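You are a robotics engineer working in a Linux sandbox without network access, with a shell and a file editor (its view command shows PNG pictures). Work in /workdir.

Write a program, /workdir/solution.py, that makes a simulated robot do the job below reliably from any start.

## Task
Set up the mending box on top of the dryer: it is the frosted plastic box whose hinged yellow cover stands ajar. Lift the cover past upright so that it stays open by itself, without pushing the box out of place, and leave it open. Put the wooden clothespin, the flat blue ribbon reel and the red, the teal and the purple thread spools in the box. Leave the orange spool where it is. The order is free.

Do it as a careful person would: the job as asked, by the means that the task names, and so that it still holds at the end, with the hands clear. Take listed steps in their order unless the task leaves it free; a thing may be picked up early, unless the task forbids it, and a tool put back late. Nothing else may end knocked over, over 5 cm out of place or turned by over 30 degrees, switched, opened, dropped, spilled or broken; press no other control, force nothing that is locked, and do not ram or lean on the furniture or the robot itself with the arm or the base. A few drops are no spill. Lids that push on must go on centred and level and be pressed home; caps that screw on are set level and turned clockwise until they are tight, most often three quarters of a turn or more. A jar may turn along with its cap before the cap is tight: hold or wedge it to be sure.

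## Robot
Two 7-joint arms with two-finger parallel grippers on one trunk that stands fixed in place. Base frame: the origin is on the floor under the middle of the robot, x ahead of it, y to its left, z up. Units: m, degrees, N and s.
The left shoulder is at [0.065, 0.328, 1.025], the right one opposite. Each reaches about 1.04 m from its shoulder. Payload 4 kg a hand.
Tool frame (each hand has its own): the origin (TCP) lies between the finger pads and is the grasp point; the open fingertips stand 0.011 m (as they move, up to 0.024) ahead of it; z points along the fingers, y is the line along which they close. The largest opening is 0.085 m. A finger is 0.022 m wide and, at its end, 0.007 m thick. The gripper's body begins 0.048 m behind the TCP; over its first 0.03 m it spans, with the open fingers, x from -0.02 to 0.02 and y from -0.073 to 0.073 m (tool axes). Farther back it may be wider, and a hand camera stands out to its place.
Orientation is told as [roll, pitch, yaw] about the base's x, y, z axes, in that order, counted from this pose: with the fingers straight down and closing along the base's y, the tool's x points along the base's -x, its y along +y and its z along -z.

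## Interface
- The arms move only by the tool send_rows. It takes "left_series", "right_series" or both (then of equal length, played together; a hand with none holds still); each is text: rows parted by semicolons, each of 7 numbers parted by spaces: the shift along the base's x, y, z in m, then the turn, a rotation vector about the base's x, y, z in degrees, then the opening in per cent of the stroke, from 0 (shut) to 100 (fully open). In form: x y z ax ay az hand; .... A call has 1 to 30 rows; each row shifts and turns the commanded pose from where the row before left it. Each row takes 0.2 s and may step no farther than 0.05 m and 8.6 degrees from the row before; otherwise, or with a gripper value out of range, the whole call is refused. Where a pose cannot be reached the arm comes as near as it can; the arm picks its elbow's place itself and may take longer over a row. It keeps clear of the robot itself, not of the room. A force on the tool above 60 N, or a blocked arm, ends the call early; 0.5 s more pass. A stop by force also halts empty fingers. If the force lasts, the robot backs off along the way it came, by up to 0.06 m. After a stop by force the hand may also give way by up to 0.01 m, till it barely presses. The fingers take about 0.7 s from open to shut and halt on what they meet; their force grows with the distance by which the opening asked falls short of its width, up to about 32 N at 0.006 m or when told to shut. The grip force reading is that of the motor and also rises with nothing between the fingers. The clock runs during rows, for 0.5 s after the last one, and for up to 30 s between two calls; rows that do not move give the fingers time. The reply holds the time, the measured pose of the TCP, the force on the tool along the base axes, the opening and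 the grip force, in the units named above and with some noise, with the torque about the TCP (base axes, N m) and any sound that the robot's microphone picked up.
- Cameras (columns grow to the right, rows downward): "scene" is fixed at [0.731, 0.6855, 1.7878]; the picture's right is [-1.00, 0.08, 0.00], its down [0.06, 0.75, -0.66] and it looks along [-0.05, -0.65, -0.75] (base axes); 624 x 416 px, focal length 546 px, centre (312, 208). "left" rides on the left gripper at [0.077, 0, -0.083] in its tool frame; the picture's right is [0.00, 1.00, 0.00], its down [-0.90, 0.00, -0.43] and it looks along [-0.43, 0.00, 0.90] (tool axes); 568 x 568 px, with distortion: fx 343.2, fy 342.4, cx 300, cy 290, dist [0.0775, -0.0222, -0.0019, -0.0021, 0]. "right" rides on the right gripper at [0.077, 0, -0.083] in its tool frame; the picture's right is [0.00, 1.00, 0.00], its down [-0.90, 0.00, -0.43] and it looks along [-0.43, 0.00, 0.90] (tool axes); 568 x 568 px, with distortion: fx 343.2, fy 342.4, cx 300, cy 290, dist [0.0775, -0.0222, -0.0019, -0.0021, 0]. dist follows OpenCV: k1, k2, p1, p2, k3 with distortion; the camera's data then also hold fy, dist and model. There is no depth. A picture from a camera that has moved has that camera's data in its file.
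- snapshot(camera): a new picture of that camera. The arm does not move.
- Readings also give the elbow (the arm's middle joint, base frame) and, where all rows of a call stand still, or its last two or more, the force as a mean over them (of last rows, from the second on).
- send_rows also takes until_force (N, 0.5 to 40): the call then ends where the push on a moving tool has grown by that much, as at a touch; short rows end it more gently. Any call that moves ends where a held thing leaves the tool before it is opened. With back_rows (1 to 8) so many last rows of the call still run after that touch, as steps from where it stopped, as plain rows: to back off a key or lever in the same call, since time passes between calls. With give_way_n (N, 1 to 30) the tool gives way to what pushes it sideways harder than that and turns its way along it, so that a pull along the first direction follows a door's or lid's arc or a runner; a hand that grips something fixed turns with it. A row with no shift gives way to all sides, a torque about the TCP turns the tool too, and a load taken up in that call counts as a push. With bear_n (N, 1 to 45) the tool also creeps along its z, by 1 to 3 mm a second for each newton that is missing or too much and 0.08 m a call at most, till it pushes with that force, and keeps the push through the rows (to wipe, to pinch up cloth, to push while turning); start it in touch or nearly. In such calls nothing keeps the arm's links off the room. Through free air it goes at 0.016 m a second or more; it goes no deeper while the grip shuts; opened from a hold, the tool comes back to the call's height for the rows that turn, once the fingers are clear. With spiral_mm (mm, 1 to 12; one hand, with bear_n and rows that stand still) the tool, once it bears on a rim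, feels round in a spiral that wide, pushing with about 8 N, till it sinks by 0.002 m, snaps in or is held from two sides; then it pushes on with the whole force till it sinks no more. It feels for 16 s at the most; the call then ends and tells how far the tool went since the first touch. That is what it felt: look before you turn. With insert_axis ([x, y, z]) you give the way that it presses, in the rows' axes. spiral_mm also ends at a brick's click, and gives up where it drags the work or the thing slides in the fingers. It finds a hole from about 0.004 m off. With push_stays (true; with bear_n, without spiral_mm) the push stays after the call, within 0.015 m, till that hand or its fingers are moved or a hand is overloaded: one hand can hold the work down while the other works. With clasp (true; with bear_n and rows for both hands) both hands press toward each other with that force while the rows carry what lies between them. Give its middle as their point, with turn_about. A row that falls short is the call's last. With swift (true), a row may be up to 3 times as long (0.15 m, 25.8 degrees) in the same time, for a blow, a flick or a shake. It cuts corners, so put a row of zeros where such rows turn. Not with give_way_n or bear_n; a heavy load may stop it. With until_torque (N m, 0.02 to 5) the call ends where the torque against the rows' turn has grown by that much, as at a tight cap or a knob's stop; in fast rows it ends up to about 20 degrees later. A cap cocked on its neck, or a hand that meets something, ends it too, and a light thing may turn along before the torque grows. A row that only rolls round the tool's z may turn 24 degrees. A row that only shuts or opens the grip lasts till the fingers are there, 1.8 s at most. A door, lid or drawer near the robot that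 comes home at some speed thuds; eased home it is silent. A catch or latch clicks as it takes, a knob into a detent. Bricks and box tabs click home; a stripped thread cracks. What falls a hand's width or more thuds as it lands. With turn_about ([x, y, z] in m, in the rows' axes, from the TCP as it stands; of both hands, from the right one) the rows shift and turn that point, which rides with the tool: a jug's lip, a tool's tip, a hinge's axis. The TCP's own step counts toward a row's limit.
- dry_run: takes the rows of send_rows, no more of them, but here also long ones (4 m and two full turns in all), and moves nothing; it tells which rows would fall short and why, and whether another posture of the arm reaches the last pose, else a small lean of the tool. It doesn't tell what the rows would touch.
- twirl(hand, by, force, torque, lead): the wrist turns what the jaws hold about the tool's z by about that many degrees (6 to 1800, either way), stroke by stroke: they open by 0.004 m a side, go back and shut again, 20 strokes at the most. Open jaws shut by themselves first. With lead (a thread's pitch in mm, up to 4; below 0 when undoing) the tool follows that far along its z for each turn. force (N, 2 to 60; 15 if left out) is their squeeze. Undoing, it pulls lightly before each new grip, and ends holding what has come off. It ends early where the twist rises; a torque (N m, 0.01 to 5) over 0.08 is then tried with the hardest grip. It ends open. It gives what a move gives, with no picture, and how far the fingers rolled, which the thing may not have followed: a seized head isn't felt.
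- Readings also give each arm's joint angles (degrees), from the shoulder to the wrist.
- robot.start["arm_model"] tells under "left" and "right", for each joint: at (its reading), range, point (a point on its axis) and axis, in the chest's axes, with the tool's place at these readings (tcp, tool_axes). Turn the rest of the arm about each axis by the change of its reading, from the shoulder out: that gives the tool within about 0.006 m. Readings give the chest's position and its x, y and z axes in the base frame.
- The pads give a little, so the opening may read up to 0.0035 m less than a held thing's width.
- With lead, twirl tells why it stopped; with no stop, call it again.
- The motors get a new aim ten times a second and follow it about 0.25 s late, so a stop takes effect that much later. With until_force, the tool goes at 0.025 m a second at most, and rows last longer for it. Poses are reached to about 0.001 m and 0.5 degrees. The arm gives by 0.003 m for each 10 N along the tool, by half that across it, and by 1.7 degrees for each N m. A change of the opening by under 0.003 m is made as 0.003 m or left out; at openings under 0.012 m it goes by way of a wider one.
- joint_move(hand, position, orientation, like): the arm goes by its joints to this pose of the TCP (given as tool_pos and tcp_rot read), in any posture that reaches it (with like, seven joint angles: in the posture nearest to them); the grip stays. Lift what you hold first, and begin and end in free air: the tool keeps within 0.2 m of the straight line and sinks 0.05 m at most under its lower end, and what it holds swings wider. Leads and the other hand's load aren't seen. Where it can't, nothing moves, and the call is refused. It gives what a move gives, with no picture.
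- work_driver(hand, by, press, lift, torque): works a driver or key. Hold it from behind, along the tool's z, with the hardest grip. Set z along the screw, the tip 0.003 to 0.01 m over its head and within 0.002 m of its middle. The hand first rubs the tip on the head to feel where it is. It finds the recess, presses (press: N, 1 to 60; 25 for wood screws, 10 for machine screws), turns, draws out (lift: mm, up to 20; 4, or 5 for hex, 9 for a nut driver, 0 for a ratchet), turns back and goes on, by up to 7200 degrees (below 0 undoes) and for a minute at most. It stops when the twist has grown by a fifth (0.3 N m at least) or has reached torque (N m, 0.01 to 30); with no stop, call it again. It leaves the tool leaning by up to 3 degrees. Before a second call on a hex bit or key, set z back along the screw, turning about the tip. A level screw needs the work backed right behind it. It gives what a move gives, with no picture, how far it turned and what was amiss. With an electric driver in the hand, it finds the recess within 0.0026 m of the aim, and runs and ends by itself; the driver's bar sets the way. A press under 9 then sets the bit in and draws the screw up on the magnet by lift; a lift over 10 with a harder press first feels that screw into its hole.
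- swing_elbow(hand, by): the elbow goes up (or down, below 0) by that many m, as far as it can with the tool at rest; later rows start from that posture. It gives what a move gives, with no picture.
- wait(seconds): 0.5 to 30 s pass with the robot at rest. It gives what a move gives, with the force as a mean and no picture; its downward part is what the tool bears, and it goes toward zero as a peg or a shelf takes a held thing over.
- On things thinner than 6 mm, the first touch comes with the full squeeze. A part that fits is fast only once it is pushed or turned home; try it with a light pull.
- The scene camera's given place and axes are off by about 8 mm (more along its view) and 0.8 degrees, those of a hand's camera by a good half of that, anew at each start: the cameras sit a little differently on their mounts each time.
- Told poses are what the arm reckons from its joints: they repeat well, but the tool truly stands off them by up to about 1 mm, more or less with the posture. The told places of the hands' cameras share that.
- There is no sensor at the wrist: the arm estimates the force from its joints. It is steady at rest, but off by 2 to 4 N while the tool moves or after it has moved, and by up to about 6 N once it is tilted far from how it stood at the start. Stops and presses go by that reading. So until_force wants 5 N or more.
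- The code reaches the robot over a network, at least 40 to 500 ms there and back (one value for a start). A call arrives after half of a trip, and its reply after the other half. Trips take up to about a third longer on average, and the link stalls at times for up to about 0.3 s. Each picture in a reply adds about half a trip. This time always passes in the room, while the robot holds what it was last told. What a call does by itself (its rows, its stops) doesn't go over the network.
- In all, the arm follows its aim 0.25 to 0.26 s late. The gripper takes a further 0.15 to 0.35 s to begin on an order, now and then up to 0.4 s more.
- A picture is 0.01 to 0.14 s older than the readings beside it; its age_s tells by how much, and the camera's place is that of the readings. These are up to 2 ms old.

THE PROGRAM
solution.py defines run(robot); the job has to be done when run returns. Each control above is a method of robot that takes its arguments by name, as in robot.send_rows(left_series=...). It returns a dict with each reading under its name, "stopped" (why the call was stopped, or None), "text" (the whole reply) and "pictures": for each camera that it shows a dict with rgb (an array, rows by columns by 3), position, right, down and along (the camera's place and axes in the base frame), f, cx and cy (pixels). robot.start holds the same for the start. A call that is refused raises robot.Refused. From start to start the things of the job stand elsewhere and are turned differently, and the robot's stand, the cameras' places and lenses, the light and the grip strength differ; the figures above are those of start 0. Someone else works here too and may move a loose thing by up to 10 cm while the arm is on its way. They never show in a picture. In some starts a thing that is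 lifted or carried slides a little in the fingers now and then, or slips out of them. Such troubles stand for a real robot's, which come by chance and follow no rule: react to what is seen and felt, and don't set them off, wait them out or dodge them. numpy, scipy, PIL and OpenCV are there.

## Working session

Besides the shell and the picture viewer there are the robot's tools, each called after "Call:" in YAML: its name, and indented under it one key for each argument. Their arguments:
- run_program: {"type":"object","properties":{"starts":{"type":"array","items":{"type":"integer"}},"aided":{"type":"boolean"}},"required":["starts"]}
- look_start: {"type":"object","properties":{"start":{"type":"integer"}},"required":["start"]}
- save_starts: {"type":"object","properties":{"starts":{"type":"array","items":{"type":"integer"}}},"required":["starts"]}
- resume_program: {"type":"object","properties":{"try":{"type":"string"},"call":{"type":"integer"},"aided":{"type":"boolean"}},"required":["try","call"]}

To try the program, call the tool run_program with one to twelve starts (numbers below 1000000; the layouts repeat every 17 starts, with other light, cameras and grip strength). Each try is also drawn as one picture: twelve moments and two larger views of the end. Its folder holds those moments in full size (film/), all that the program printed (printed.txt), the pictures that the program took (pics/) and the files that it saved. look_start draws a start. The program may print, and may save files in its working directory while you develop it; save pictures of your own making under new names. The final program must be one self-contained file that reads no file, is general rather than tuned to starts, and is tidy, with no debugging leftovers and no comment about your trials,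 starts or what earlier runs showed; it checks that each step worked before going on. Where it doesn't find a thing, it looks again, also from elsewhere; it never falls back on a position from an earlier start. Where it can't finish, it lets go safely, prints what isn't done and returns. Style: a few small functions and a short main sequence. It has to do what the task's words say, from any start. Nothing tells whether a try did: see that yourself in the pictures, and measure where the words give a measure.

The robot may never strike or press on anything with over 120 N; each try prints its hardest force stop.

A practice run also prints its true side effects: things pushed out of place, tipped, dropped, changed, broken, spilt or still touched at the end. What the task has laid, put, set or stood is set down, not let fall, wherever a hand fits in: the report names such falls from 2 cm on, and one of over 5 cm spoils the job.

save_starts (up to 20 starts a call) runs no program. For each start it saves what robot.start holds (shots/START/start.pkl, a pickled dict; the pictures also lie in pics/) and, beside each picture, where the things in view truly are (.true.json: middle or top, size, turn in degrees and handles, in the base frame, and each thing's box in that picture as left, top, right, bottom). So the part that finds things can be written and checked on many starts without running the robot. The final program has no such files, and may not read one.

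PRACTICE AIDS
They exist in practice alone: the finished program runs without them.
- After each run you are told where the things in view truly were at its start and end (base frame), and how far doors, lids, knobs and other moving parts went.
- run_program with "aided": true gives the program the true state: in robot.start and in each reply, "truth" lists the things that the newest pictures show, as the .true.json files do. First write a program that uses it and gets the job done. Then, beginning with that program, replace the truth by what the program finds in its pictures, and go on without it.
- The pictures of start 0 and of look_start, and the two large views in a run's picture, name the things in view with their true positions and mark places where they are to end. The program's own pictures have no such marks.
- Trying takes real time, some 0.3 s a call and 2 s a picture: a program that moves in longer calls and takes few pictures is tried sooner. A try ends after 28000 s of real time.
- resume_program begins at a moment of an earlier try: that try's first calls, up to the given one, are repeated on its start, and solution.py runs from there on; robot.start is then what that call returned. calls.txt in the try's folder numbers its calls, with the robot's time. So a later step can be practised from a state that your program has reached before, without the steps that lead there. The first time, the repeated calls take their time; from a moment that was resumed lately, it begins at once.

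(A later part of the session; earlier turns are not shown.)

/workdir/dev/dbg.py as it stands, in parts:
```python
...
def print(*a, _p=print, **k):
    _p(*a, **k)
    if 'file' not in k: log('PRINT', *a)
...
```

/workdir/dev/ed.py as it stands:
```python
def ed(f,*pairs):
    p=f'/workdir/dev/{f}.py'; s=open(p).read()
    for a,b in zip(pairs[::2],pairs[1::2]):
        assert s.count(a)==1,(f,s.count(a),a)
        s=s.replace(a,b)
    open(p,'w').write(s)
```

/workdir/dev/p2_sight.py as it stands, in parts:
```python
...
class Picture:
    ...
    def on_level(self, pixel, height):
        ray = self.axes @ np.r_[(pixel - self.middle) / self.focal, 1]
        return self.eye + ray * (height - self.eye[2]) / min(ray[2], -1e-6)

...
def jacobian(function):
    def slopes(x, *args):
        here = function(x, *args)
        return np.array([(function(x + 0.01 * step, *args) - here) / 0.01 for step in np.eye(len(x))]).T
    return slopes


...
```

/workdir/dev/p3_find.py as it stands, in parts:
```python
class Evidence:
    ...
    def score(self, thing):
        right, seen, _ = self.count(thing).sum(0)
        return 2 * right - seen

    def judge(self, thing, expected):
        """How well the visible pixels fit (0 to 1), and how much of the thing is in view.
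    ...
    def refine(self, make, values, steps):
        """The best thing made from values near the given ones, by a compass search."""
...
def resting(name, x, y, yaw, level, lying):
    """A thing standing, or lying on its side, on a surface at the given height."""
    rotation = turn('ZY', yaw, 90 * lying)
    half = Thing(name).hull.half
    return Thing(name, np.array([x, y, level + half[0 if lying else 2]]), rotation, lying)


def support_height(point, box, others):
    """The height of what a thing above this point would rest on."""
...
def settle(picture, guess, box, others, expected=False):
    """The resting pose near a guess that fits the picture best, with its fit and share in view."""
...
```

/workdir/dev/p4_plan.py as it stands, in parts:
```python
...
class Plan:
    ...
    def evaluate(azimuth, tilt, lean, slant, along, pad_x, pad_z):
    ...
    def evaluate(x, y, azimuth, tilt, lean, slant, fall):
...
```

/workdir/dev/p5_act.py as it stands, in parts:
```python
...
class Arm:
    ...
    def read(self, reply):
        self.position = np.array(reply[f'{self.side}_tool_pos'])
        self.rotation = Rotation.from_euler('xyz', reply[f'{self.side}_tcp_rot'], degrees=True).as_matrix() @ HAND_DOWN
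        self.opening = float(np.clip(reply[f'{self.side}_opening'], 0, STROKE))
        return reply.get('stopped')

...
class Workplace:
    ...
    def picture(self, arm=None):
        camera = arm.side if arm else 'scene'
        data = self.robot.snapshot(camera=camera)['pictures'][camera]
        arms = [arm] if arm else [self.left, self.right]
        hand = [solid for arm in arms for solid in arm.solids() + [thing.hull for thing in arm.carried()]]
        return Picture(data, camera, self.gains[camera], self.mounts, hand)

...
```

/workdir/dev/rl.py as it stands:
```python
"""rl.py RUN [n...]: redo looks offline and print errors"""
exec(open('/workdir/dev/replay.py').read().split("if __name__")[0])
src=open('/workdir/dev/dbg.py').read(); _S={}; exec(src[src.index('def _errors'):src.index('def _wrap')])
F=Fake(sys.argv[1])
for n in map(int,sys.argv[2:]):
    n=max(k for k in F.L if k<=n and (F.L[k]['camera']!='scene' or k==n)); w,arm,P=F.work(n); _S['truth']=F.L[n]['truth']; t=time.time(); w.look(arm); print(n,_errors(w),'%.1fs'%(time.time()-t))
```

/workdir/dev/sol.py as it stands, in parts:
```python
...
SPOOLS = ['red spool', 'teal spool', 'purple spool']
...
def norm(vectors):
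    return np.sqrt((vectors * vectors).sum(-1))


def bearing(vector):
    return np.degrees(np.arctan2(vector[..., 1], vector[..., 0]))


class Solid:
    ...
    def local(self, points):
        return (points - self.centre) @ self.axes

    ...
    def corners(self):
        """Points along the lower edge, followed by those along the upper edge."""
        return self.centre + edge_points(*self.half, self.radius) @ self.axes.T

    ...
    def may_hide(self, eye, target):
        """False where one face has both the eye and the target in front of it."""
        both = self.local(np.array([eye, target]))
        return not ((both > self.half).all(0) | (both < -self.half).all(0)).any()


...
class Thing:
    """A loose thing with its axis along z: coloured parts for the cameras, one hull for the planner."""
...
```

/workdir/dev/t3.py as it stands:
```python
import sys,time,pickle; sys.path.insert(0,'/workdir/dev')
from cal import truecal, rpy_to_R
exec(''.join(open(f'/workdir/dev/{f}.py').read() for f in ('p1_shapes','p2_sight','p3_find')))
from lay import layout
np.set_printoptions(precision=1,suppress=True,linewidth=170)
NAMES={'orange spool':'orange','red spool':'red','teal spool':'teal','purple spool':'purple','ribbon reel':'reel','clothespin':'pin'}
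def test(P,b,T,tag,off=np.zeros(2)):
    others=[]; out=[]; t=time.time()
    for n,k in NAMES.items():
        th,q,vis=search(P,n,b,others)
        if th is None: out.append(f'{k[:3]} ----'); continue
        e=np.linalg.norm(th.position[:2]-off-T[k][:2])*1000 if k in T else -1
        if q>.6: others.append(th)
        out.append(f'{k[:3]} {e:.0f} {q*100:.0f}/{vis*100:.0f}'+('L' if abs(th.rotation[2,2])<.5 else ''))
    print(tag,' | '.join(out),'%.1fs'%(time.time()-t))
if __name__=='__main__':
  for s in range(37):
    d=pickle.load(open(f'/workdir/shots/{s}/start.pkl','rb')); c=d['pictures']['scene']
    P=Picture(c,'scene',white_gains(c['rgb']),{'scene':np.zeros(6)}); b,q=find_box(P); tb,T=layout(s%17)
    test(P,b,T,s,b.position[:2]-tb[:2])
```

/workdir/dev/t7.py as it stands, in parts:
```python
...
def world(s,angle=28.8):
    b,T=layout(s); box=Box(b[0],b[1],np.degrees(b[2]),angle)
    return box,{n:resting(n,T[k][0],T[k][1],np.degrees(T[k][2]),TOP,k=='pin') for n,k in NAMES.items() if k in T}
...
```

```bash
cd /workdir/runs; cut -c1-200 008_start4/log.txt | head -90; cat /workdir/dev/lay.py; cat /workdir/dev/kin.py
```

```text
 22  64.3 survey lid 29/29 box[-1.3  1.4 -0.2] ora(-1 1 0) red(-1 3 0) tea(-1 0 0) pur(1 1 0) rib(-5 10 0) clo(-1 -2 0) unk: {'scene': array([-2.1, -5.2,  2. , 18.9, -7.9,  4.7]), 'right': array([-1.4
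 24  79.5 look l lid 29/29 box[-1.3  1.4 -0.2] ora(-1 1 0) red(-1 3 0) tea(0 1 0) pur(1 1 0) rib(-5 10 0) clo(-1 -2 0) unk:
 30  99.3 cover lid 119/119 box[ 0.1 -0.2 -0.3] ora(-1 1 0) red(-1 3 0) tea(0 1 0) pur(1 1 0) rib(-5 10 0) clo(-1 -2 0) unk:
 30  99.3 PICK ribbon reel left open 0.085 want 40 cost 0.06 ('gap 30.0', array([-34.6,  39.4,  -0.2,  73.4,   7.9,  -1.2,   8. ]))
 32 104.5 look l lid 119/119 box[ 0.1 -0.2 -0.3] red(0 0 0) tea(0 1 0) pur(1 1 0) rib(-1 1 0) clo(-1 -2 0) unk:
 34 110.0   at l [-0.8 -0.4  0.2] 0.2deg F [ 0.1  2.8 -0.4] q [ 34  64 -30  23  35  57 -13]
 35 112.9   shut 69.8
 37 115.7 look l lid 119/119 box[ 0.1 -0.2 -0.3] red(0 1 0) tea(0 1 0) pur(1 1 0) clo(-1 -2 0) rib*(-2 1 -1) unk:rib
 37 115.7 SET ribbon reel plan_onto_top cost 0.00 gap 30.0 [-150.   -12.2  -21.5   39.7    0.    25.5    0. ]
 39 123.0 look l lid 119/119 box[ 0.1 -0.2 -0.3] ora(-1 1 0) red(0 1 0) tea(-1 0 0) pur(1 2 0) clo(-1 -2 0) rib*(-1 1 0) unk:rib
 41 127.9   at l [-0.2 -0.5  0.2] 0.2deg F [0.1 1.2 0. ] q [ -2  38 -31  79  29  30 -13]
 45 133.5 look l lid 119/119 box[ 0.1 -0.2 -0.3] ora(-1 1 0) red(0 1 0) tea(-1 0 0) pur(1 2 0) clo(-1 -2 0) rib(-2 2 0) unk:
 45 133.5 PICK ribbon reel left open 0.085 want 40 cost 0.06 ('gap 30.0', array([-19.7,  39.7,   0.3,  61.7,   7.9,  -1.9,   7.9]))
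 47 136.4 look l lid 119/119 box[ 0.1 -0.2 -0.3] ora(-1 1 0) red(0 1 0) tea(-1 0 0) pur(1 1 0) clo(-1 -2 0) rib(-1 2 0) unk:
 49 141.7   at l [ 0.1  0.5 -0.2] 0.2deg F [-0.8  0.6  1.2] q [  0  37 -28  80  32  29 -20]
 50 143.7   shut 69.1
 52 146.4 look l lid 119/119 box[ 0.1 -0.2 -0.3] ora(-1 1 0) red(0 1 0) tea(-1 0 0) pur(1 1 0) clo(-1 -2 0) rib*(-1 1 0) unk:rib
 52 146.4 SET ribbon reel plan_into_box cost 1.46 gap 4.9 [ 13.7   7.1 -41.8  37.6   5.9  14.2  15.1]
 54 152.4 look l lid 119/119 box[ 0.1 -0.2 -0.3] ora(1 1 0) red(0 1 0) tea(1 2 0) pur(1 1 0) clo(-1 -2 0) rib*(-1 0 0) unk:rib
 55 156.4   at l [-0.2  0.8  2.7] 0.2deg F [0.  0.7 0.4] q [ 17  67 -36   6  29  71  21]
 56 158.4   at l [-0.6 -0.8 -1.7] 0.3deg F [ 0.6  1.2 -0.6] q [ 18  70 -36   3  29  71  22]
 60 163.6 look l lid 119/119 box[ 0.1 -0.2 -0.3] ora(1 1 0) red(0 1 0) tea(-0 2 0) pur(1 1 0) clo(-1 -2 0) rib(-0 2 -1) unk:
 60 163.6 PICK clothespin left open 0.031 want 40 cost 0.49 ('gap 30.0', array([44.1, 39.4, -0.3, 50.8, -0.8, -5.3,  5.7]))
 62 170.3 look l lid 119/119 box[ 0.1 -0.2 -0.3] red(0 1 0) tea(-0 2 0) pur(1 1 0) clo(0 0 0) rib(-0 2 -1) unk:
 64 174.9   at l [ 0.4 -0.2 -0.6] 0.4deg F [-1.5  0.2  1.5] q [ 51  71   2   3  39 106 -84]
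 65 176.5   shut 9.4
 67 179.1 look l lid 119/119 box[ 0.1 -0.2 -0.3] red(0 1 0) tea(-0 2 0) pur(1 1 0) rib(-0 2 -1) clo*(0 1 -1) unk:clo
 67 179.1 SET clothespin plan_into_box cost 0.40 gap 5.4 [ 11.8  31.3 -28.5  38.    5.2  14.2   2.9]
 69 186.2 look l lid 119/119 box[ 0.1 -0.2 -0.3] ora(1 1 0) red(0 1 0) tea(0 2 0) pur(1 1 0) rib(-0 2 -1) clo*(-0 0 0) unk:clo
 71 192.2   at l [0.4 0.4 0.4] 0.5deg F [-0.8  1.5  3.6] q [ 18  67 -26   9  24  66   9]
 75 199.0 look l lid 119/119 box[ 0.1  0.8 -0.3] ora(0 1 0) red(0 1 0) tea(-0 2 0) pur(1 1 0) rib(-0 2 -1) clo(0 2 -1) unk:
 75 199.0 PICK red spool left open 0.052 want 40 cost 0.72 ('gap 30.0', array([-39.6,  49.1,   1.6,  25.1,  12.7,   3.2,   7.5]))
 77 205.0 look l lid 119/119 box[ 0.1  0.8 -0.3] ora(0 1 0) red(1 1 0) tea(-0 2 0) pur(1 1 0) rib(-0 2 -1) clo(0 2 -1) unk:
 79 209.4   at l [-0.6  0.2 -0.4] 0.4deg F [ 0.9  1.6 -1.1] q [ 37  72 -24   7  24  52  -3]
 80 211.5   shut 29.9
 82 214.6 look l lid 119/119 box[ 0.1  0.8 -0.3] ora(0 1 0) tea(-0 2 0) pur(1 1 0) rib(-0 2 -1) clo(0 2 -1) red*(0 1 0) unk:red
 82 214.6 SET red spool plan_into_box cost 0.50 gap 5.9 [ 32.   13.  -31.6  48.   -1.   12.8   0.1]
 84 221.1 look l lid 119/119 box[ 0.1  0.8 -0.3] ora(1 1 0) tea(1 2 0) pur(1 1 0) rib(-0 2 -1) clo(0 2 -1) red*(-1 1 -1) unk:red
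 86 225.9   at l [0.4 0.4 0.7] 0.6deg F [-0.2  1.4  1.4] q [  9  58 -32  36  21  42   6]
 90 231.5 look l lid 119/119 box[ 0.1  0.8 -0.3] ora(1 1 0) tea(1 2 0) pur(1 1 0) ribL(-15 -5 24) clo(3 2 -21) red(0 1 -1) unk:
 90 231.5 PICK teal spool left open 0.038 want None cost 0.72 ('gap 5.0', array([-60.6,  82.8,  -1.6,  36. ,  20. ,  -4. ,   6.4]))
 92 242.7 look l lid 119/119 box[ 0.1  0.8 -0.3] ora(1 1 0) tea(1 1 0) pur(1 1 0) ribL(-15 -5 24) clo(3 2 -21) red(1 -25 -21) unk:
 94 248.3   at l [0.3 1.4 0.1] 0.2deg F [ 1.5  2.4 -1.8] q [ -6  87 -81   5   0  62  81]
 95 250.4   shut 29.9
 97 252.8 look l lid 119/119 box[ 0.1  0.8 -0.3] ora(1 1 0) pur(1 1 0) ribL(-15 -5 24) clo(3 2 -21) red(0 -25 -21) tea*(-1 1 -0) unk:tea
 97 252.8 SET teal spool plan_into_box cost 0.42 gap 6.9 [  7.8  16.1 -16.8  82.1   0.4  25.5   0. ]
 99 257.9 look l lid 119/119 box[ 0.1  0.8 -0.3] ora(1 1 0) pur(1 1 0) ribL(-15 -5 24) clo(3 2 -21) red(0 -25 -21) tea*(-1 1 -0) unk:tea
101 262.8   at l [-0.   0.1 -0. ] 0.2deg F [-1.8  1.7  0. ] q [  6  49 -30  80 -22 -33  40]
105 268.9 look l lid 119/119 box[ 1.1 -0.2 -0.3] ora(0 2 0) pur(1 1 0) ribL(-15 -5 24) clo(-3 5 -21) red(0 -24 -21) unk:tea
106 268.9 look s lid 119/119 box[ 1.1 -0.2 -0.3] ora(-1 1 0) pur(1 1 0) ribL(-15 -5 24) clo(-3 5 -21) red(0 -24 -21) unk:tea
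109 280.2 look r lid 119/119 box[ 1.1 -0.2 -0.3] pur(1 1 0) ribL(-15 -5 24) clo(-3 5 -21) red(23 15 -21) unk:tea
112 290.1 look l lid 119/119 box[ 1.1 -0.2 -0.3] ora(2 1 0) pur(1 1 0) ribL(-23 1 24) clo(-1 5 -21) red(11 -3 -21) teaL(-0 2 0) unk:
112 290.1 PICK purple spool left open 0.052 want 40 cost 0.06 ('gap 30.0', array([-13. ,  39.8,  -0.4,  46.8,  19.3,   0.4,   7.8]))
114 294.3 look l lid 119/119 box[ 1.1 -0.2 -0.3] ora(2 1 0) pur(0 1 0) ribL(-23 1 24) clo(-1 5 -21) red(11 -19 -21) teaL(-0 2 0) unk:
116 299.0   at l [-0.3 -0.7 -0.2] 0.3deg F [-1.   1.   0.6] q [ 34  44  52  71 -57  47  39]
117 300.6   shut 28.1
119 303.0 look l lid 119/119 box[ 1.1 -0.2 -0.3] ora(2 1 0) ribL(-23 1 24) clo(-1 5 -21) red(12 -19 -21) teaL(-0 2 0) pur*(1 1 -3) unk:pur
119 303.0 SET purple spool plan_into_box cost 0.29 gap 7.3 [ -3.5 -25.3 -29.   37.5   1.    8.8   0. ]
121 308.2 look l lid 119/119 box[ 1.1 -0.2 -0.3] ora(-0 1 0) ribL(-23 1 24) clo(-1 5 -21) red(6 2 -21) teaL(-0 1 0) pur*(2 0 -3) unk:pur
123 313.2   at l [-0.3  0.5 -2.2] 0.2deg F [1.4 1.3 0.4] q [ 26  59  49  12 -53  76  12]
127 318.9 look l lid 119/119 box[ 1.1 -0.2 -0.3] ora(0 1 0) ribL(-23 -0 24) clo(-4 -0 -21) red(5 1 -21) teaL(-0 2 0) purL(-8 -1 43) unk:
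129 326.6 PRINT Done.
129 326.6 real 576 cpu 46
import json, numpy as np
def layout(s):
    T=json.load(open(f'/workdir/shots/{s}/pics/000_scene.true.json'))['things']
    b=[t for t in T if t['name']=='freezer box'][0]; yaw=np.radians(b['yaw']+90); b=(b['centre'][0],b['centre'][1],yaw)
    out={}
    for n,t in zip(['purple','red','teal'],[t for t in T if t['name']=='thread spool']): out[n]=(*t['centre'][:2],0)
    for t in T:
        if t['name']=='ribbon reel': out['reel']=(*t['centre'][:2],0)
        if t['name']=='clothespin': out['pin']=(*t['centre'][:2],np.radians(t['yaw']+90))
    out['orange']=(b[0]+.16*np.cos(yaw)-.18*np.sin(yaw),b[1]+.16*np.sin(yaw)+.18*np.cos(yaw),0)
    return b,out
import numpy as np
from scipy.spatial.transform import Rotation as Rot
from scipy.optimize import least_squares
R0 = np.diag([-1., 1., -1.])
def rpy_to_R(rpy): return Rot.from_euler('xyz', rpy, degrees=True).as_matrix() @ R0
def R_to_rpy(R): return Rot.from_matrix(R @ R0).as_euler('xyz', degrees=True)
def frame(z, x):
    z = np.array(z, float); z /= np.linalg.norm(z)
    x = np.array(x, float); x = x - z * (x @ z); x /= np.linalg.norm(x)
    return np.column_stack([x, np.cross(z, x), z])
def tilted(az, tilt):
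    """fingers lean away along azimuth az by tilt from straight down, camera on the far/upper side"""
    a, t = np.radians([az, tilt]); h = np.array([np.cos(a), np.sin(a), 0])
    return frame(h * np.sin(t) + np.array([0, 0, -np.cos(t)]), h * np.cos(t) + np.array([0, 0, np.sin(t)]))
class Kin:
    def __init__(s, start, side):
        m = start['arm_model'][side]
        s.at = np.array(m['at']); s.rng = np.array(m['range'])
        s.c = np.array(start['chest position'])
        s.pt = np.array(m['point']); s.ax = np.array(m['axis']); s.ax /= np.linalg.norm(s.ax, axis=1)[:, None]
        s.tcp = np.array(m['tcp']); s.R = Rot.from_matrix(np.array(m['tool_axes']).T).as_matrix()
    def fk(s, q):
        R = np.eye(3); t = np.zeros(3); pts = []
        for i in range(7):
            pts.append(R @ s.pt[i] + t + s.c)
            Ri = Rot.from_rotvec(s.ax[i] * np.radians(q[i] - s.at[i])).as_matrix()
            t = t + R @ (s.pt[i] - Ri @ s.pt[i]); R = R @ Ri
        return R @ s.tcp + t + s.c, R @ s.R, np.array(pts)
    def ik(s, p, R, q0):
        def f(q):
            pp, RR, _ = s.fk(q)
            return np.r_[(pp - p) * 1000, Rot.from_matrix(RR @ R.T).as_rotvec() * 300, (q - q0) * 0.002]
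        r = least_squares(f, np.clip(q0, s.rng[:, 0] + .1, s.rng[:, 1] - .1), bounds=(s.rng[:, 0], s.rng[:, 1]))
        return r.x, np.linalg.norm(r.fun[:6])
```

```bash
cd /workdir; ls runs/008_start4 runs/008_start4/film; cat runs/008_start4/printed.txt | head -30; python3 dev/replay.py 008_start4 60 75 84 90 105 112 121 127 -
```

```text
runs/008_start4:
calls.txt
film
film.png
log.txt
looks.pkl
pics
printed.txt
solution.py

runs/008_start4/film:
00_0s.png
01_24s.png
02_47s.png
03_61s.png
04_92s.png
05_113s.png
06_140s.png
07_174s.png
08_208s.png
09_243s.png
10_285s.png
11_327s.png
Done.
```

View /workdir/dev/m0.png

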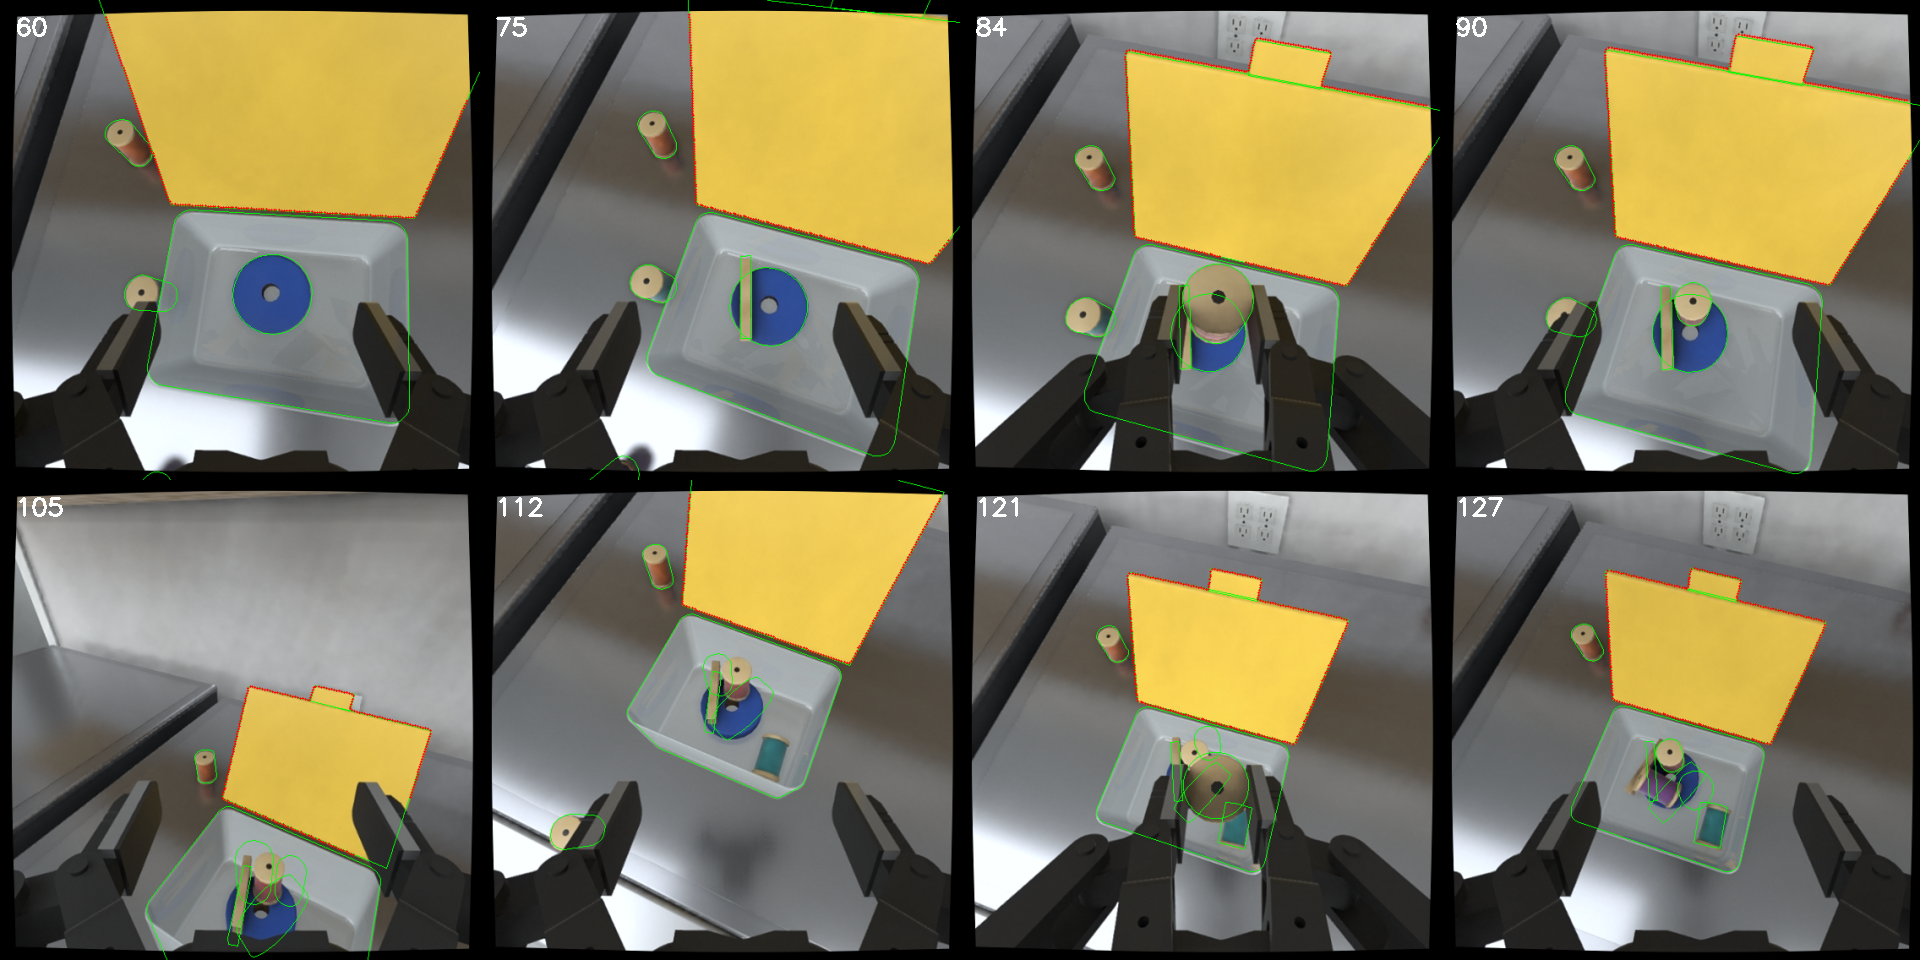

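```bash
cd /workdir/runs; cut -c1-170 008_start5/log.txt | grep -v " look " | head -70; echo; cut -c1-200 008_start1/log.txt | head -20; cd ../dev; python3 - <<'E'
exec(open('t7.py').read().split("if __name__")[0])
for s in range(17):
    box,T=world(s); print(s,box.values[:3].round(3),' '.join('%s(%.0f,%.0f%s)'%(n[:3],*(box.body.local(t.position)[:2]*1000),',%.0f°'%((bearing(t.rotation[:,2])-box.yaw+90)%180-90) if t.lying else '') for n,t in T.items() if n[0]!='o'))
E
```

```text
 22  59.4 survey lid 29/29 box[-1.   0.2 -0.1] ora(-0 1 0) red(-1 -0 0) tea(1 0 0) pur(1 1 0) rib(-4 5 0) clo(-1 2 0) unk: {'scene': array([-0.4, -0.5,  0.7,  1.2,  2.1, 
 30  87.3 cover lid 118/118 box[ 0.3 -1.   0.3] ora(-0 1 0) red(-1 -0 0) tea(2 0 0) pur(1 1 0) rib(-4 7 0) clo(-1 2 0) unk:
 30  87.3 PICK ribbon reel right open 0.085 want None cost 0.12 ('gap 15.1', array([34.8, 49.7,  0.1, 46. ,  6.6, -0.5,  7.9]))
 35 104.2   at r [-0.5  0.1 -0.8] 0.2deg F [-0.8 -0.1  1.5] q [ 14  43  30  69 -56  44  56]
 36 105.9   shut 66.9
 38 108.2 SET ribbon reel plan_onto_top cost 0.01 gap 25.6 [-142.7  -50.8   31.2   41.2    0.1   19.9    0. ]
 42 118.0   at r [ 0.4  0.3 -0.1] 0.1deg F [-0.7 -0.6  2.4] q [ 56  36  35  83 -38  28  24]
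 46 122.9 PICK ribbon reel left open 0.085 want 28 cost 0.04 ('gap 29.9', array([-23.2,  27.9,  -0.6,  65.9,   7.3,  -2.3,   8. ]))
 51 136.2   at l [-0.2  0.3  0.7] 0.7deg F [-2.5 -0.7  0.4] q [  60   46   75   83  116  -64 -133]
 52 138.0   shut 66.9
 54 140.4 SET ribbon reel plan_into_box cost 0.19 gap 5.9 [  0.6  -0.1 -44.2  24.4   0.1  12.2   0.1]
 58 150.6   at l [-0.1  0.6  0.4] 0.3deg F [-1.4  0.6  0.6] q [  25   65   63   13  109  -88 -150]
 63 155.5 PICK clothespin left open 0.031 want 28 cost 0.26 ('gap 30.0', array([28.7, 26.8,  0. , 48.1, -0.7, -5.1,  5.8]))
 64 159.6   at l [ 31.9 -36.5  10. ] 22.9deg F [-1.7  0.4  0.3] q [  54   62  110   56  102  -94 -175]
 64 159.6 PRINT Trouble: the left hand did not arrive (None)
 64 159.6 PICK clothespin left open 0.031 want 28 cost 0.26 ('gap 30.0', array([28.7, 26.8,  0. , 48.1, -0.7, -5.1,  5.8]))
 65 161.7   at l [ 31.1 -35.6   8.8] 22.1deg F [-1.4 -1.3  0.9] q [  51   67  122   55   91 -101 -176]
 65 161.7 PRINT Trouble: the left hand did not arrive (None)
 65 161.7 PICK clothespin left open 0.031 want 28 cost 0.26 ('gap 30.0', array([28.7, 26.8,  0. , 48.1, -0.7, -5.1,  5.8]))
 66 163.6   at l [ 29.5 -36.3   7.9] 22.1deg F [-1.3 -1.  -0.1] q [  51   67  122   55   91 -101 -176]
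 66 163.6 PRINT Trouble: the left hand did not arrive (None)
 66 163.6 PICK clothespin left open 0.031 want 28 cost 0.26 ('gap 30.0', array([28.7, 26.8,  0. , 48.1, -0.7, -5.1,  5.8]))
 67 165.4   at l [ 28.5 -36.1   7. ] 22.1deg F [-2.3 -1.7 -0.1] q [  52   67  122   56   91 -101 -175]
 67 165.4 PRINT Trouble: the left hand did not arrive (None)
 67 165.4 PICK clothespin left open 0.031 want 28 cost 0.26 ('gap 30.0', array([28.7, 26.8,  0. , 48.1, -0.7, -5.1,  5.8]))
 68 167.4   at l [ 27.1 -36.1   6.6] 22.1deg F [-2.4 -1.1  1. ] q [  52   68  124   56   90 -102 -175]
 68 167.4 PRINT Trouble: the left hand did not arrive (None)
 68 167.4 PICK red spool right open 0.052 want None cost 0.03 ('gap 30.0', array([14.6, 24.2,  0.4, 18.6, 19.2, -0.1,  8. ]))
 73 182.9   at r [-0.   0.1 -1. ] 0.3deg F [-1.5 -0.3  2.2] q [171 -53 123  48  51  71 -19]
 74 184.8   shut 30.0
 76 186.9 SET red spool plan_onto_top cost 0.00 gap 30.0 [-117.1 -105.3   25.4   24.7    0.4   17.5    0.1]
 77 190.7   at r [ 35.7 -43.8  -6. ] 3.1deg F [ 0.2 -0.1  0.6] q [175 -46  96  57  63  88 -32]
 77 190.7 PRINT Trouble: the right hand did not arrive (None)
 77 190.7 SET red spool plan_onto_top cost 0.00 gap 30.0 [-110.8 -127.8   28.7   25.2    0.2   11.6    0. ]
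 81 197.4   at r [-0.1 -0.3  0.3] 0.3deg F [-0.1 -0.7  2.1] q [172 -52  97  76  67  73 -38]
 85 202.3 PICK red spool left open 0.052 want 28 cost 0.04 ('gap 30.0', array([-27. ,  28.1,   0.5,  55.1,  18.7,  -1.9,   8.1]))
 90 216.0   at l [ 0.  -0.2  0. ] 0.3deg F [-1.1  0.7  0. ] q [  68   59  100   78   98  -86 -132]
 91 217.4   shut 29.7
 93 219.8 SET red spool plan_into_box cost 0.38 gap 7.2 [  0.   18.9 -23.7  27.7   0.4  23.9   0.2]
 97 228.8   at l [-0.1  0.7  0.9] 0.4deg F [-1.9 -0.8  0.8] q [  34   64   91   22   94  -88 -168]
101 234.0 PICK teal spool left open 0.052 want None cost 0.16 ('gap 16.7', array([-51.3,  65.9,  -0.8,  71. ,  19.4,   1.8,   8. ]))
106 246.2   at l [ 0.1  0.6 -0. ] 0.2deg F [-2.   1.1  0.6] q [   6   78   62    7   63  -61 -117]
107 247.7   shut 27.6
110 250.1 SET teal spool plan_into_box cost 1.83 gap 5.2 [ 12.9 -17.  -80.8  58.1  -4.2   4.5  12.4]
114 259.9   at l [-0.   0.1  0.6] 0.3deg F [-2.4  1.3  0.2] q [  12   69   61   15   66  -92 -108]
118 265.1 PICK purple spool left open 0.052 want 28 cost 0.10 ('gap 30.0', array([-7.3, 30.8,  0.5, 67.5, 15.4,  3. ,  7.9]))
122 274.9   at l [ 0.5  0.  -0.5] 0.3deg F [-1.6 -0.3  0. ] q [  13   67   86    9   95  -81 -175]
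123 276.6   shut 29.7
125 279.3 SET purple spool plan_onto_top cost 0.00 gap 30.0 [-133.7  -47.8  -28.3   31.2   -0.5   35.     0. ]
130 291.2   at l [0.3 0.2 0.2] 0.2deg F [-1.8 -0.1 -0.3] q [  67   57   98   85  101  -79 -134]
134 296.3 PICK purple spool left open 0.052 want 28 cost 0.04 ('gap 30.0', array([-20.4,  28.2,   0.4,  43. ,  18.9,  -3.1,   7.9]))
138 303.0   at l [ 0.1 -0.2 -0.4] 0.2deg F [-1.7  0.9 -0.2] q [  66   58   99   79  103  -82 -141]
139 304.4   shut 29.7
141 306.6 SET purple spool plan_into_box cost 2.10 gap 5.1 [-33.4 -32.7 -36.6  19.6   3.4   1.1  19.9]
145 315.6   at l [-0.2 -1.   0.8] 0.3deg F [-1.8  0.8  0.1] q [  32   62   86   10   99  -97 -167]
149 320.4 PICK clothespin left open 0.031 want 28 cost 0.26 ('gap 30.0', array([29.8, 26.4,  0. , 26.2,  1.7, -5.1,  5.9]))
150 323.9   at l [ 20.9 -71.   40.3] 31.0deg F [-2.  -1.1  0.1] q [  48   61  114   44   96  -98 -175]
150 323.9 PRINT Trouble: the left hand did not arrive (None)
150 323.9 PICK clothespin left open 0.031 want 28 cost 0.26 ('gap 30.0', array([29.8, 26.4,  0. , 26.2,  1.7, -5.1,  5.9]))
151 325.8   at l [ 18.9 -70.9  38.4] 30.5deg F [-2.  -0.9  0.7] q [  49   61  114   44   96  -98 -175]
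151 325.8 PRINT Trouble: the left hand did not arrive (None)
151 325.8 PICK clothespin left open 0.031 want 28 cost 0.26 ('gap 30.0', array([29.8, 26.4,  0. , 26.2,  1.7, -5.1,  5.9]))
152 327.7   at l [ 15.3 -62.2  34.4] 28.1deg F [-1.1 -0.2  0.3] q [  49   64  122   48   90 -101 -175]
152 327.7 PRINT Trouble: the left hand did not arrive (None)
152 327.7 PICK clothespin left open 0.031 want 28 cost 0.26 ('gap 30.0', array([29.8, 26.4,  0. , 26.2,  1.7, -5.1,  5.9]))
153 329.6   at l [ 15.9 -60.8  33.5] 28.1deg F [-2.2  0.2  0. ] q [  50   63  119   48   93 -100 -175]
153 329.6 PRINT Trouble: the left hand did not arrive (None)
153 329.6 PICK clothespin left open 0.031 want 28 cost 0.26 ('gap 30.0', array([29.8, 26.4,  0. , 26.2,  1.7, -5.1,  5.9]))
154 331.4   at l [ 15.1 -59.4  33.6] 27.6deg F [-1.9 -0.8  0.2] q [  50   63  119   48   93 -100 -175]
154 331.4 PRINT Trouble: the left hand did not arrive (None)

  7  26.9   at r [  -0.9 -115.    14. ] 2.7deg F [  5.6 -29.    2.1] q [ 47  39 -33  53  53  42 -76]
  7  26.9 PRINT Trouble: the right hand did not arrive (None)
  9  29.1   at r [  -1.6 -114.9   14. ] 2.5deg F [  5.4 -29.1   2. ] q [ 47  39 -33  53  53  42 -76]
  9  29.1 PRINT Trouble: the right hand did not arrive (None)
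  9  29.1 PRINT Not done: the box was not found, so nothing was touched.
  9  29.1 real 46 cpu 2
0 [0.8 0.1 0. ] red(50,-326) tea(-164,10) pur(-31,197) rib(-120,-68) clo(-48,-302,46°)
1 [0.6 0.6 0. ] red(32,-270) tea(-96,59) pur(59,232) rib(256,-325) clo(-10,-165,17°)
2 [0.8 0.1 0. ] red(-105,-245) tea(36,249) pur(-151,150) rib(89,-185) clo(-170,66,61°)
3 [0.8 0.1 0. ] red(-98,-31) tea(-151,-31) pur(-8,218) rib(136,-347) clo(-142,68,4°)
4 [  0.9   0.  -45. ] red(158,-247) tea(1,120) pur(-165,93) rib(90,-241) clo(-95,-219,-83°)
5 [  0.8   0.  -45. ] red(146,-138) tea(92,153) pur(-67,226) rib(226,-175) clo(-158,63,76°)
6 [  0.8   0.  -45. ] red(84,-149) tea(-163,86) pur(156,126) rib(240,-264) clo(-112,-89,-3°)
7 [0.8 0.1 0. ] red(-107,-226) tea(96,230) pur(-126,51) rib(200,-311) clo(63,-141,-7°)
8 [0.8 0.1 0. ] red(34,-169) tea(-88,212) pur(24,244) rib(106,-318) clo(-90,-322,-70°)
9 [0.8 0.1 0. ] red(-104,-172) tea(27,163) pur(129,-17) rib(5,-276) clo(-97,69,63°)
10 [0.8 0.1 0. ] red(-146,-190) tea(-132,23) pur(22,115) rib(83,-207)
11 [  0.8   0.  -45. ] red(-128,-289) tea(-124,24) pur(-113,208) rib(265,-165) clo(-55,-195,-53°)
12 [0.8 0.1 0. ] red(-3,-146) tea(-37,185) pur(-63,259) rib(77,-198) clo(-116,26,-22°)
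13 [  0.8   0.  -45. ] red(-156,-306) tea(-93,-5) pur(180,91) rib(-38,-281) clo(-93,-145,38°)
14 [  0.9   0.1 -45. ] red(-8,-332) tea(116,38) pur(-169,117) rib(232,-129)
15 [  0.9   0.  -45. ] red(-45,-137) tea(-163,-42) pur(-4,169) rib(213,-334) clo(-8,-296,45°)
16 [0.8 0.1 0. ] red(-161,-194) tea(-39,116) pur(106,240) rib(-53,-322) clo(53,-184,8°)
```

```bash
cd /workdir/dev; mkdir -p old1; cp p?_*.py old1/; python3 - <<'E'
from ed import ed
ed('p1_shapes','''    def may_hide(self, eye, target):
        """False where one face has both the eye and the target in front of it."""
        both = self.local(np.array([eye, target]))
        return not ((both > self.half).all(0) | (both < -self.half).all(0)).any()
''','''    def may_hide(self, eye, other):
        """False where a plane has this solid behind it, and both the eye and the other solid in front."""
        front = np.vstack([eye, 0.3 * other.centre + 0.7 * other.corners()])
        normals = np.c_[self.axes, -self.axes, other.axes, -other.axes, (other.centre - self.centre) * [1, 1, 0]]
        return not ((front @ normals).min(0) > (self.corners() @ normals).max(0)).any()
''')
ed('p2_sight','''        x = least_squares(residuals, x, args=(tolerance,), diff_step=None, jac=jacobian(residuals), max_nfev=25, xtol=1e-4, ftol=1e-4).x
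''','''        x = least_squares(residuals, x, jacobian(residuals), args=(tolerance,), max_nfev=25, xtol=1e-4, ftol=1e-4).x
''')
ed('p3_find','''solid.may_hide(picture.eye, guess.position)
                  or solid.colour == guess.colour]''','''solid.may_hide(picture.eye, guess.hull) or solid.colour == guess.colour]''',
'''        if other.name == 'ribbon reel' and norm(''','''        if other.name == 'ribbon reel' and not other.lying and norm(''',
'''    fits = []
    for lying in (False, True) if guess.round else (True,):
        def make(x, y, yaw=0.0):
            return resting(guess.name, x, y, yaw, level, lying)
        if not lying:
            thing = evidence.refine(make, [x, y], [0.008, 0.008])
        else:
            yaw = max(range(0, 180, 12), key=lambda yaw: evidence.score(make(x, y, yaw)))
            thing = evidence.refine(make, [x, y, yaw], [0.008, 0.008, 10])
        fits.append((thing, *evidence.judge(thing, expected)))
        if fits[0][1] > 0.75:
            break
    return max(fits, key=lambda fit: evidence.score(fit[0]))
''','''
    def fit(lying):
        def make(x, y, yaw=0.0):
            return resting(guess.name, x, y, yaw, level, lying)
        if lying:
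            yaw = max(range(0, 180, 12), key=lambda yaw: evidence.score(make(x, y, yaw)))
            thing = evidence.refine(make, [x, y, yaw], [0.008, 0.008, 10])
        else:
            thing = evidence.refine(make, [x, y], [0.008, 0.008])
        return thing, *evidence.judge(thing, expected)

    fits = [fit(guess.lying)]
    if guess.round and fits[0][1] < (0.5 if guess.name == 'ribbon reel' else 0.75):
        fits += [toppled for toppled in [fit(not guess.lying)] if toppled[1] > 0.72]
    return max(fits, key=lambda fit: evidence.score(fit[0]))
''',
'''            point = picture.on_level(pixels.mean(0), support_height(point, box, others) + height)
            fits.append(settle(picture, Thing(name, point), box, others))
''','''            level = support_height(point, box, others)
            x, y, _ = picture.on_level(pixels.mean(0), level + height)
            fits.append(settle(picture, resting(name, x, y, 0, level, not model.round), box, others))
''')
ed('p4_plan','''        random = np.random.default_rng(0)
''','',
'random.uniform(low','RANDOM.uniform(low','random.normal(0','RANDOM.normal(0',
'''        self.values = differential_evolution(lambda x: evaluate(*x)[0], bounds, init=crowd, maxiter=50, atol=0.005, rng=0,
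                                             mutation=(0.4, 0.9), recombination=0.9, strategy='randtobest1bin',
                                             polish=False, vectorized=True, updating='deferred').x
''','''        self.values = differential_evolution(lambda x: evaluate(*x)[0], bounds, init=crowd, maxiter=50, atol=0.005,
                                             mutation=(0.4, 0.9), recombination=0.9, strategy='randtobest1bin',
                                             rng=RANDOM, polish=False, vectorized=True, updating='deferred').x
''')
ed('p1_shapes',"EVERYTHING = ['orange spool'] + SPOOLS + ['ribbon reel', 'clothespin']\n","EVERYTHING = ['orange spool'] + SPOOLS + ['ribbon reel', 'clothespin']\nRANDOM = np.random.default_rng(0)\n")
E
python3 rl.py 008_start4 90; python3 rl.py 008_start3 103; python3 rl.py 008_start5 58 63 97 101 118 149; python3 t3.py 2>&1 | tail -8
```

```text
90 lid 119/119 box[ 0.1  0.8 -0.3] ora(1 1 0) tea(1 2 0) pur(1 1 0) rib(0 2 -1) clo(0 2 -1) red(0 1 -1) unk: 0.1s
103 lid 118/118 box[ 2.4 -0.6  0. ] ora(0 1 0) pur(1 1 0) tea(0 -1 0) rib(2 -1 -1) clo(0 -0 -1) red(2 0 -1) unk: 0.1s
56 lid 118/118 box[ 0.3 -1.   0.3] ora(0 -0 0) red(-1 0 0) tea(1 0 0) pur(1 1 0) rib*(-0 1 -0) unk:rib,clo 0.2s
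63 lid 118/118 box[ 0.3 -1.   0.3] ora(2 1 0) red(-1 0 0) tea(1 2 0) pur(-1 1 0) rib(-3 -3 -1) clo(-2 -0 0) unk: 0.1s
95 lid 118/118 box[ 0.3 -1.   0.3] ora(-0 -1 0) tea(0 -0 0) pur(0 1 0) rib(-2 1 -1) clo(3 4 0) red*(1 -0 -0) unk:red 0.1s
101 lid 118/118 box[ 0.3 -1.   0.3] ora(0 -1 0) tea(0 0 0) pur(0 1 0) rib(0 1 -1) clo(-0 2 0) red(-0 -0 -1) unk: 0.1s
118 lid 118/118 box[ 0.3 -1.   0.3] ora(1 -0 0) pur(0 1 0) rib(1 -0 -1) clo(3 4 0) red(1 -0 -1) tea(0 0 -1) unk: 0.1s
149 lid 118/118 box[ 0.3 -1.   0.3] ora(-0 -0 0) rib(1 1 -1) clo(2 2 0) red(0 -1 -1) tea(-1 -0 -1) pur(2 0 -21) unk: 0.2s
29 ora 2 74/100 | red 1 66/100 | tea ---- | pur 8 64/68 | ree 6 89/100 | pin 1 56/100L 0.2s
30 ora 6 87/100 | red 11 74/100 | tea 4 73/100 | pur 4 74/100 | ree 7 95/100 | pin 5 81/100L 0.3s
31 ora 6 42/100 | red 11 59/100 | tea 3 34/100 | pur 5 54/100 | ree 2 92/100 | pin -1 0/0L 0.3s
32 ora 4 77/100 | red 3 69/100 | tea 6 66/100 | pur 4 66/100 | ree 6 92/100 | pin 5 58/100L 0.3s
33 ora 5 67/100 | red 3 53/100 | tea 6 48/100 | pur ---- | ree 5 85/100 | pin 3 47/99L 0.2s
34 ora 1 77/100 | red 4 70/100 | tea 2 65/100 | pur 1 61/100 | ree 2 91/100 | pin 5 82/100L 0.3s
35 ora 4 83/100 | red 7 72/100 | tea 2 61/100 | pur 2 55/100 | ree 10 95/100 | pin 2 85/78L 0.2s
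36 ora 4 77/100 | red 9 68/100 | tea 9 70/90 | pur 5 62/100 | ree 3 90/100 | pin 3 63/99L 0.3s
```

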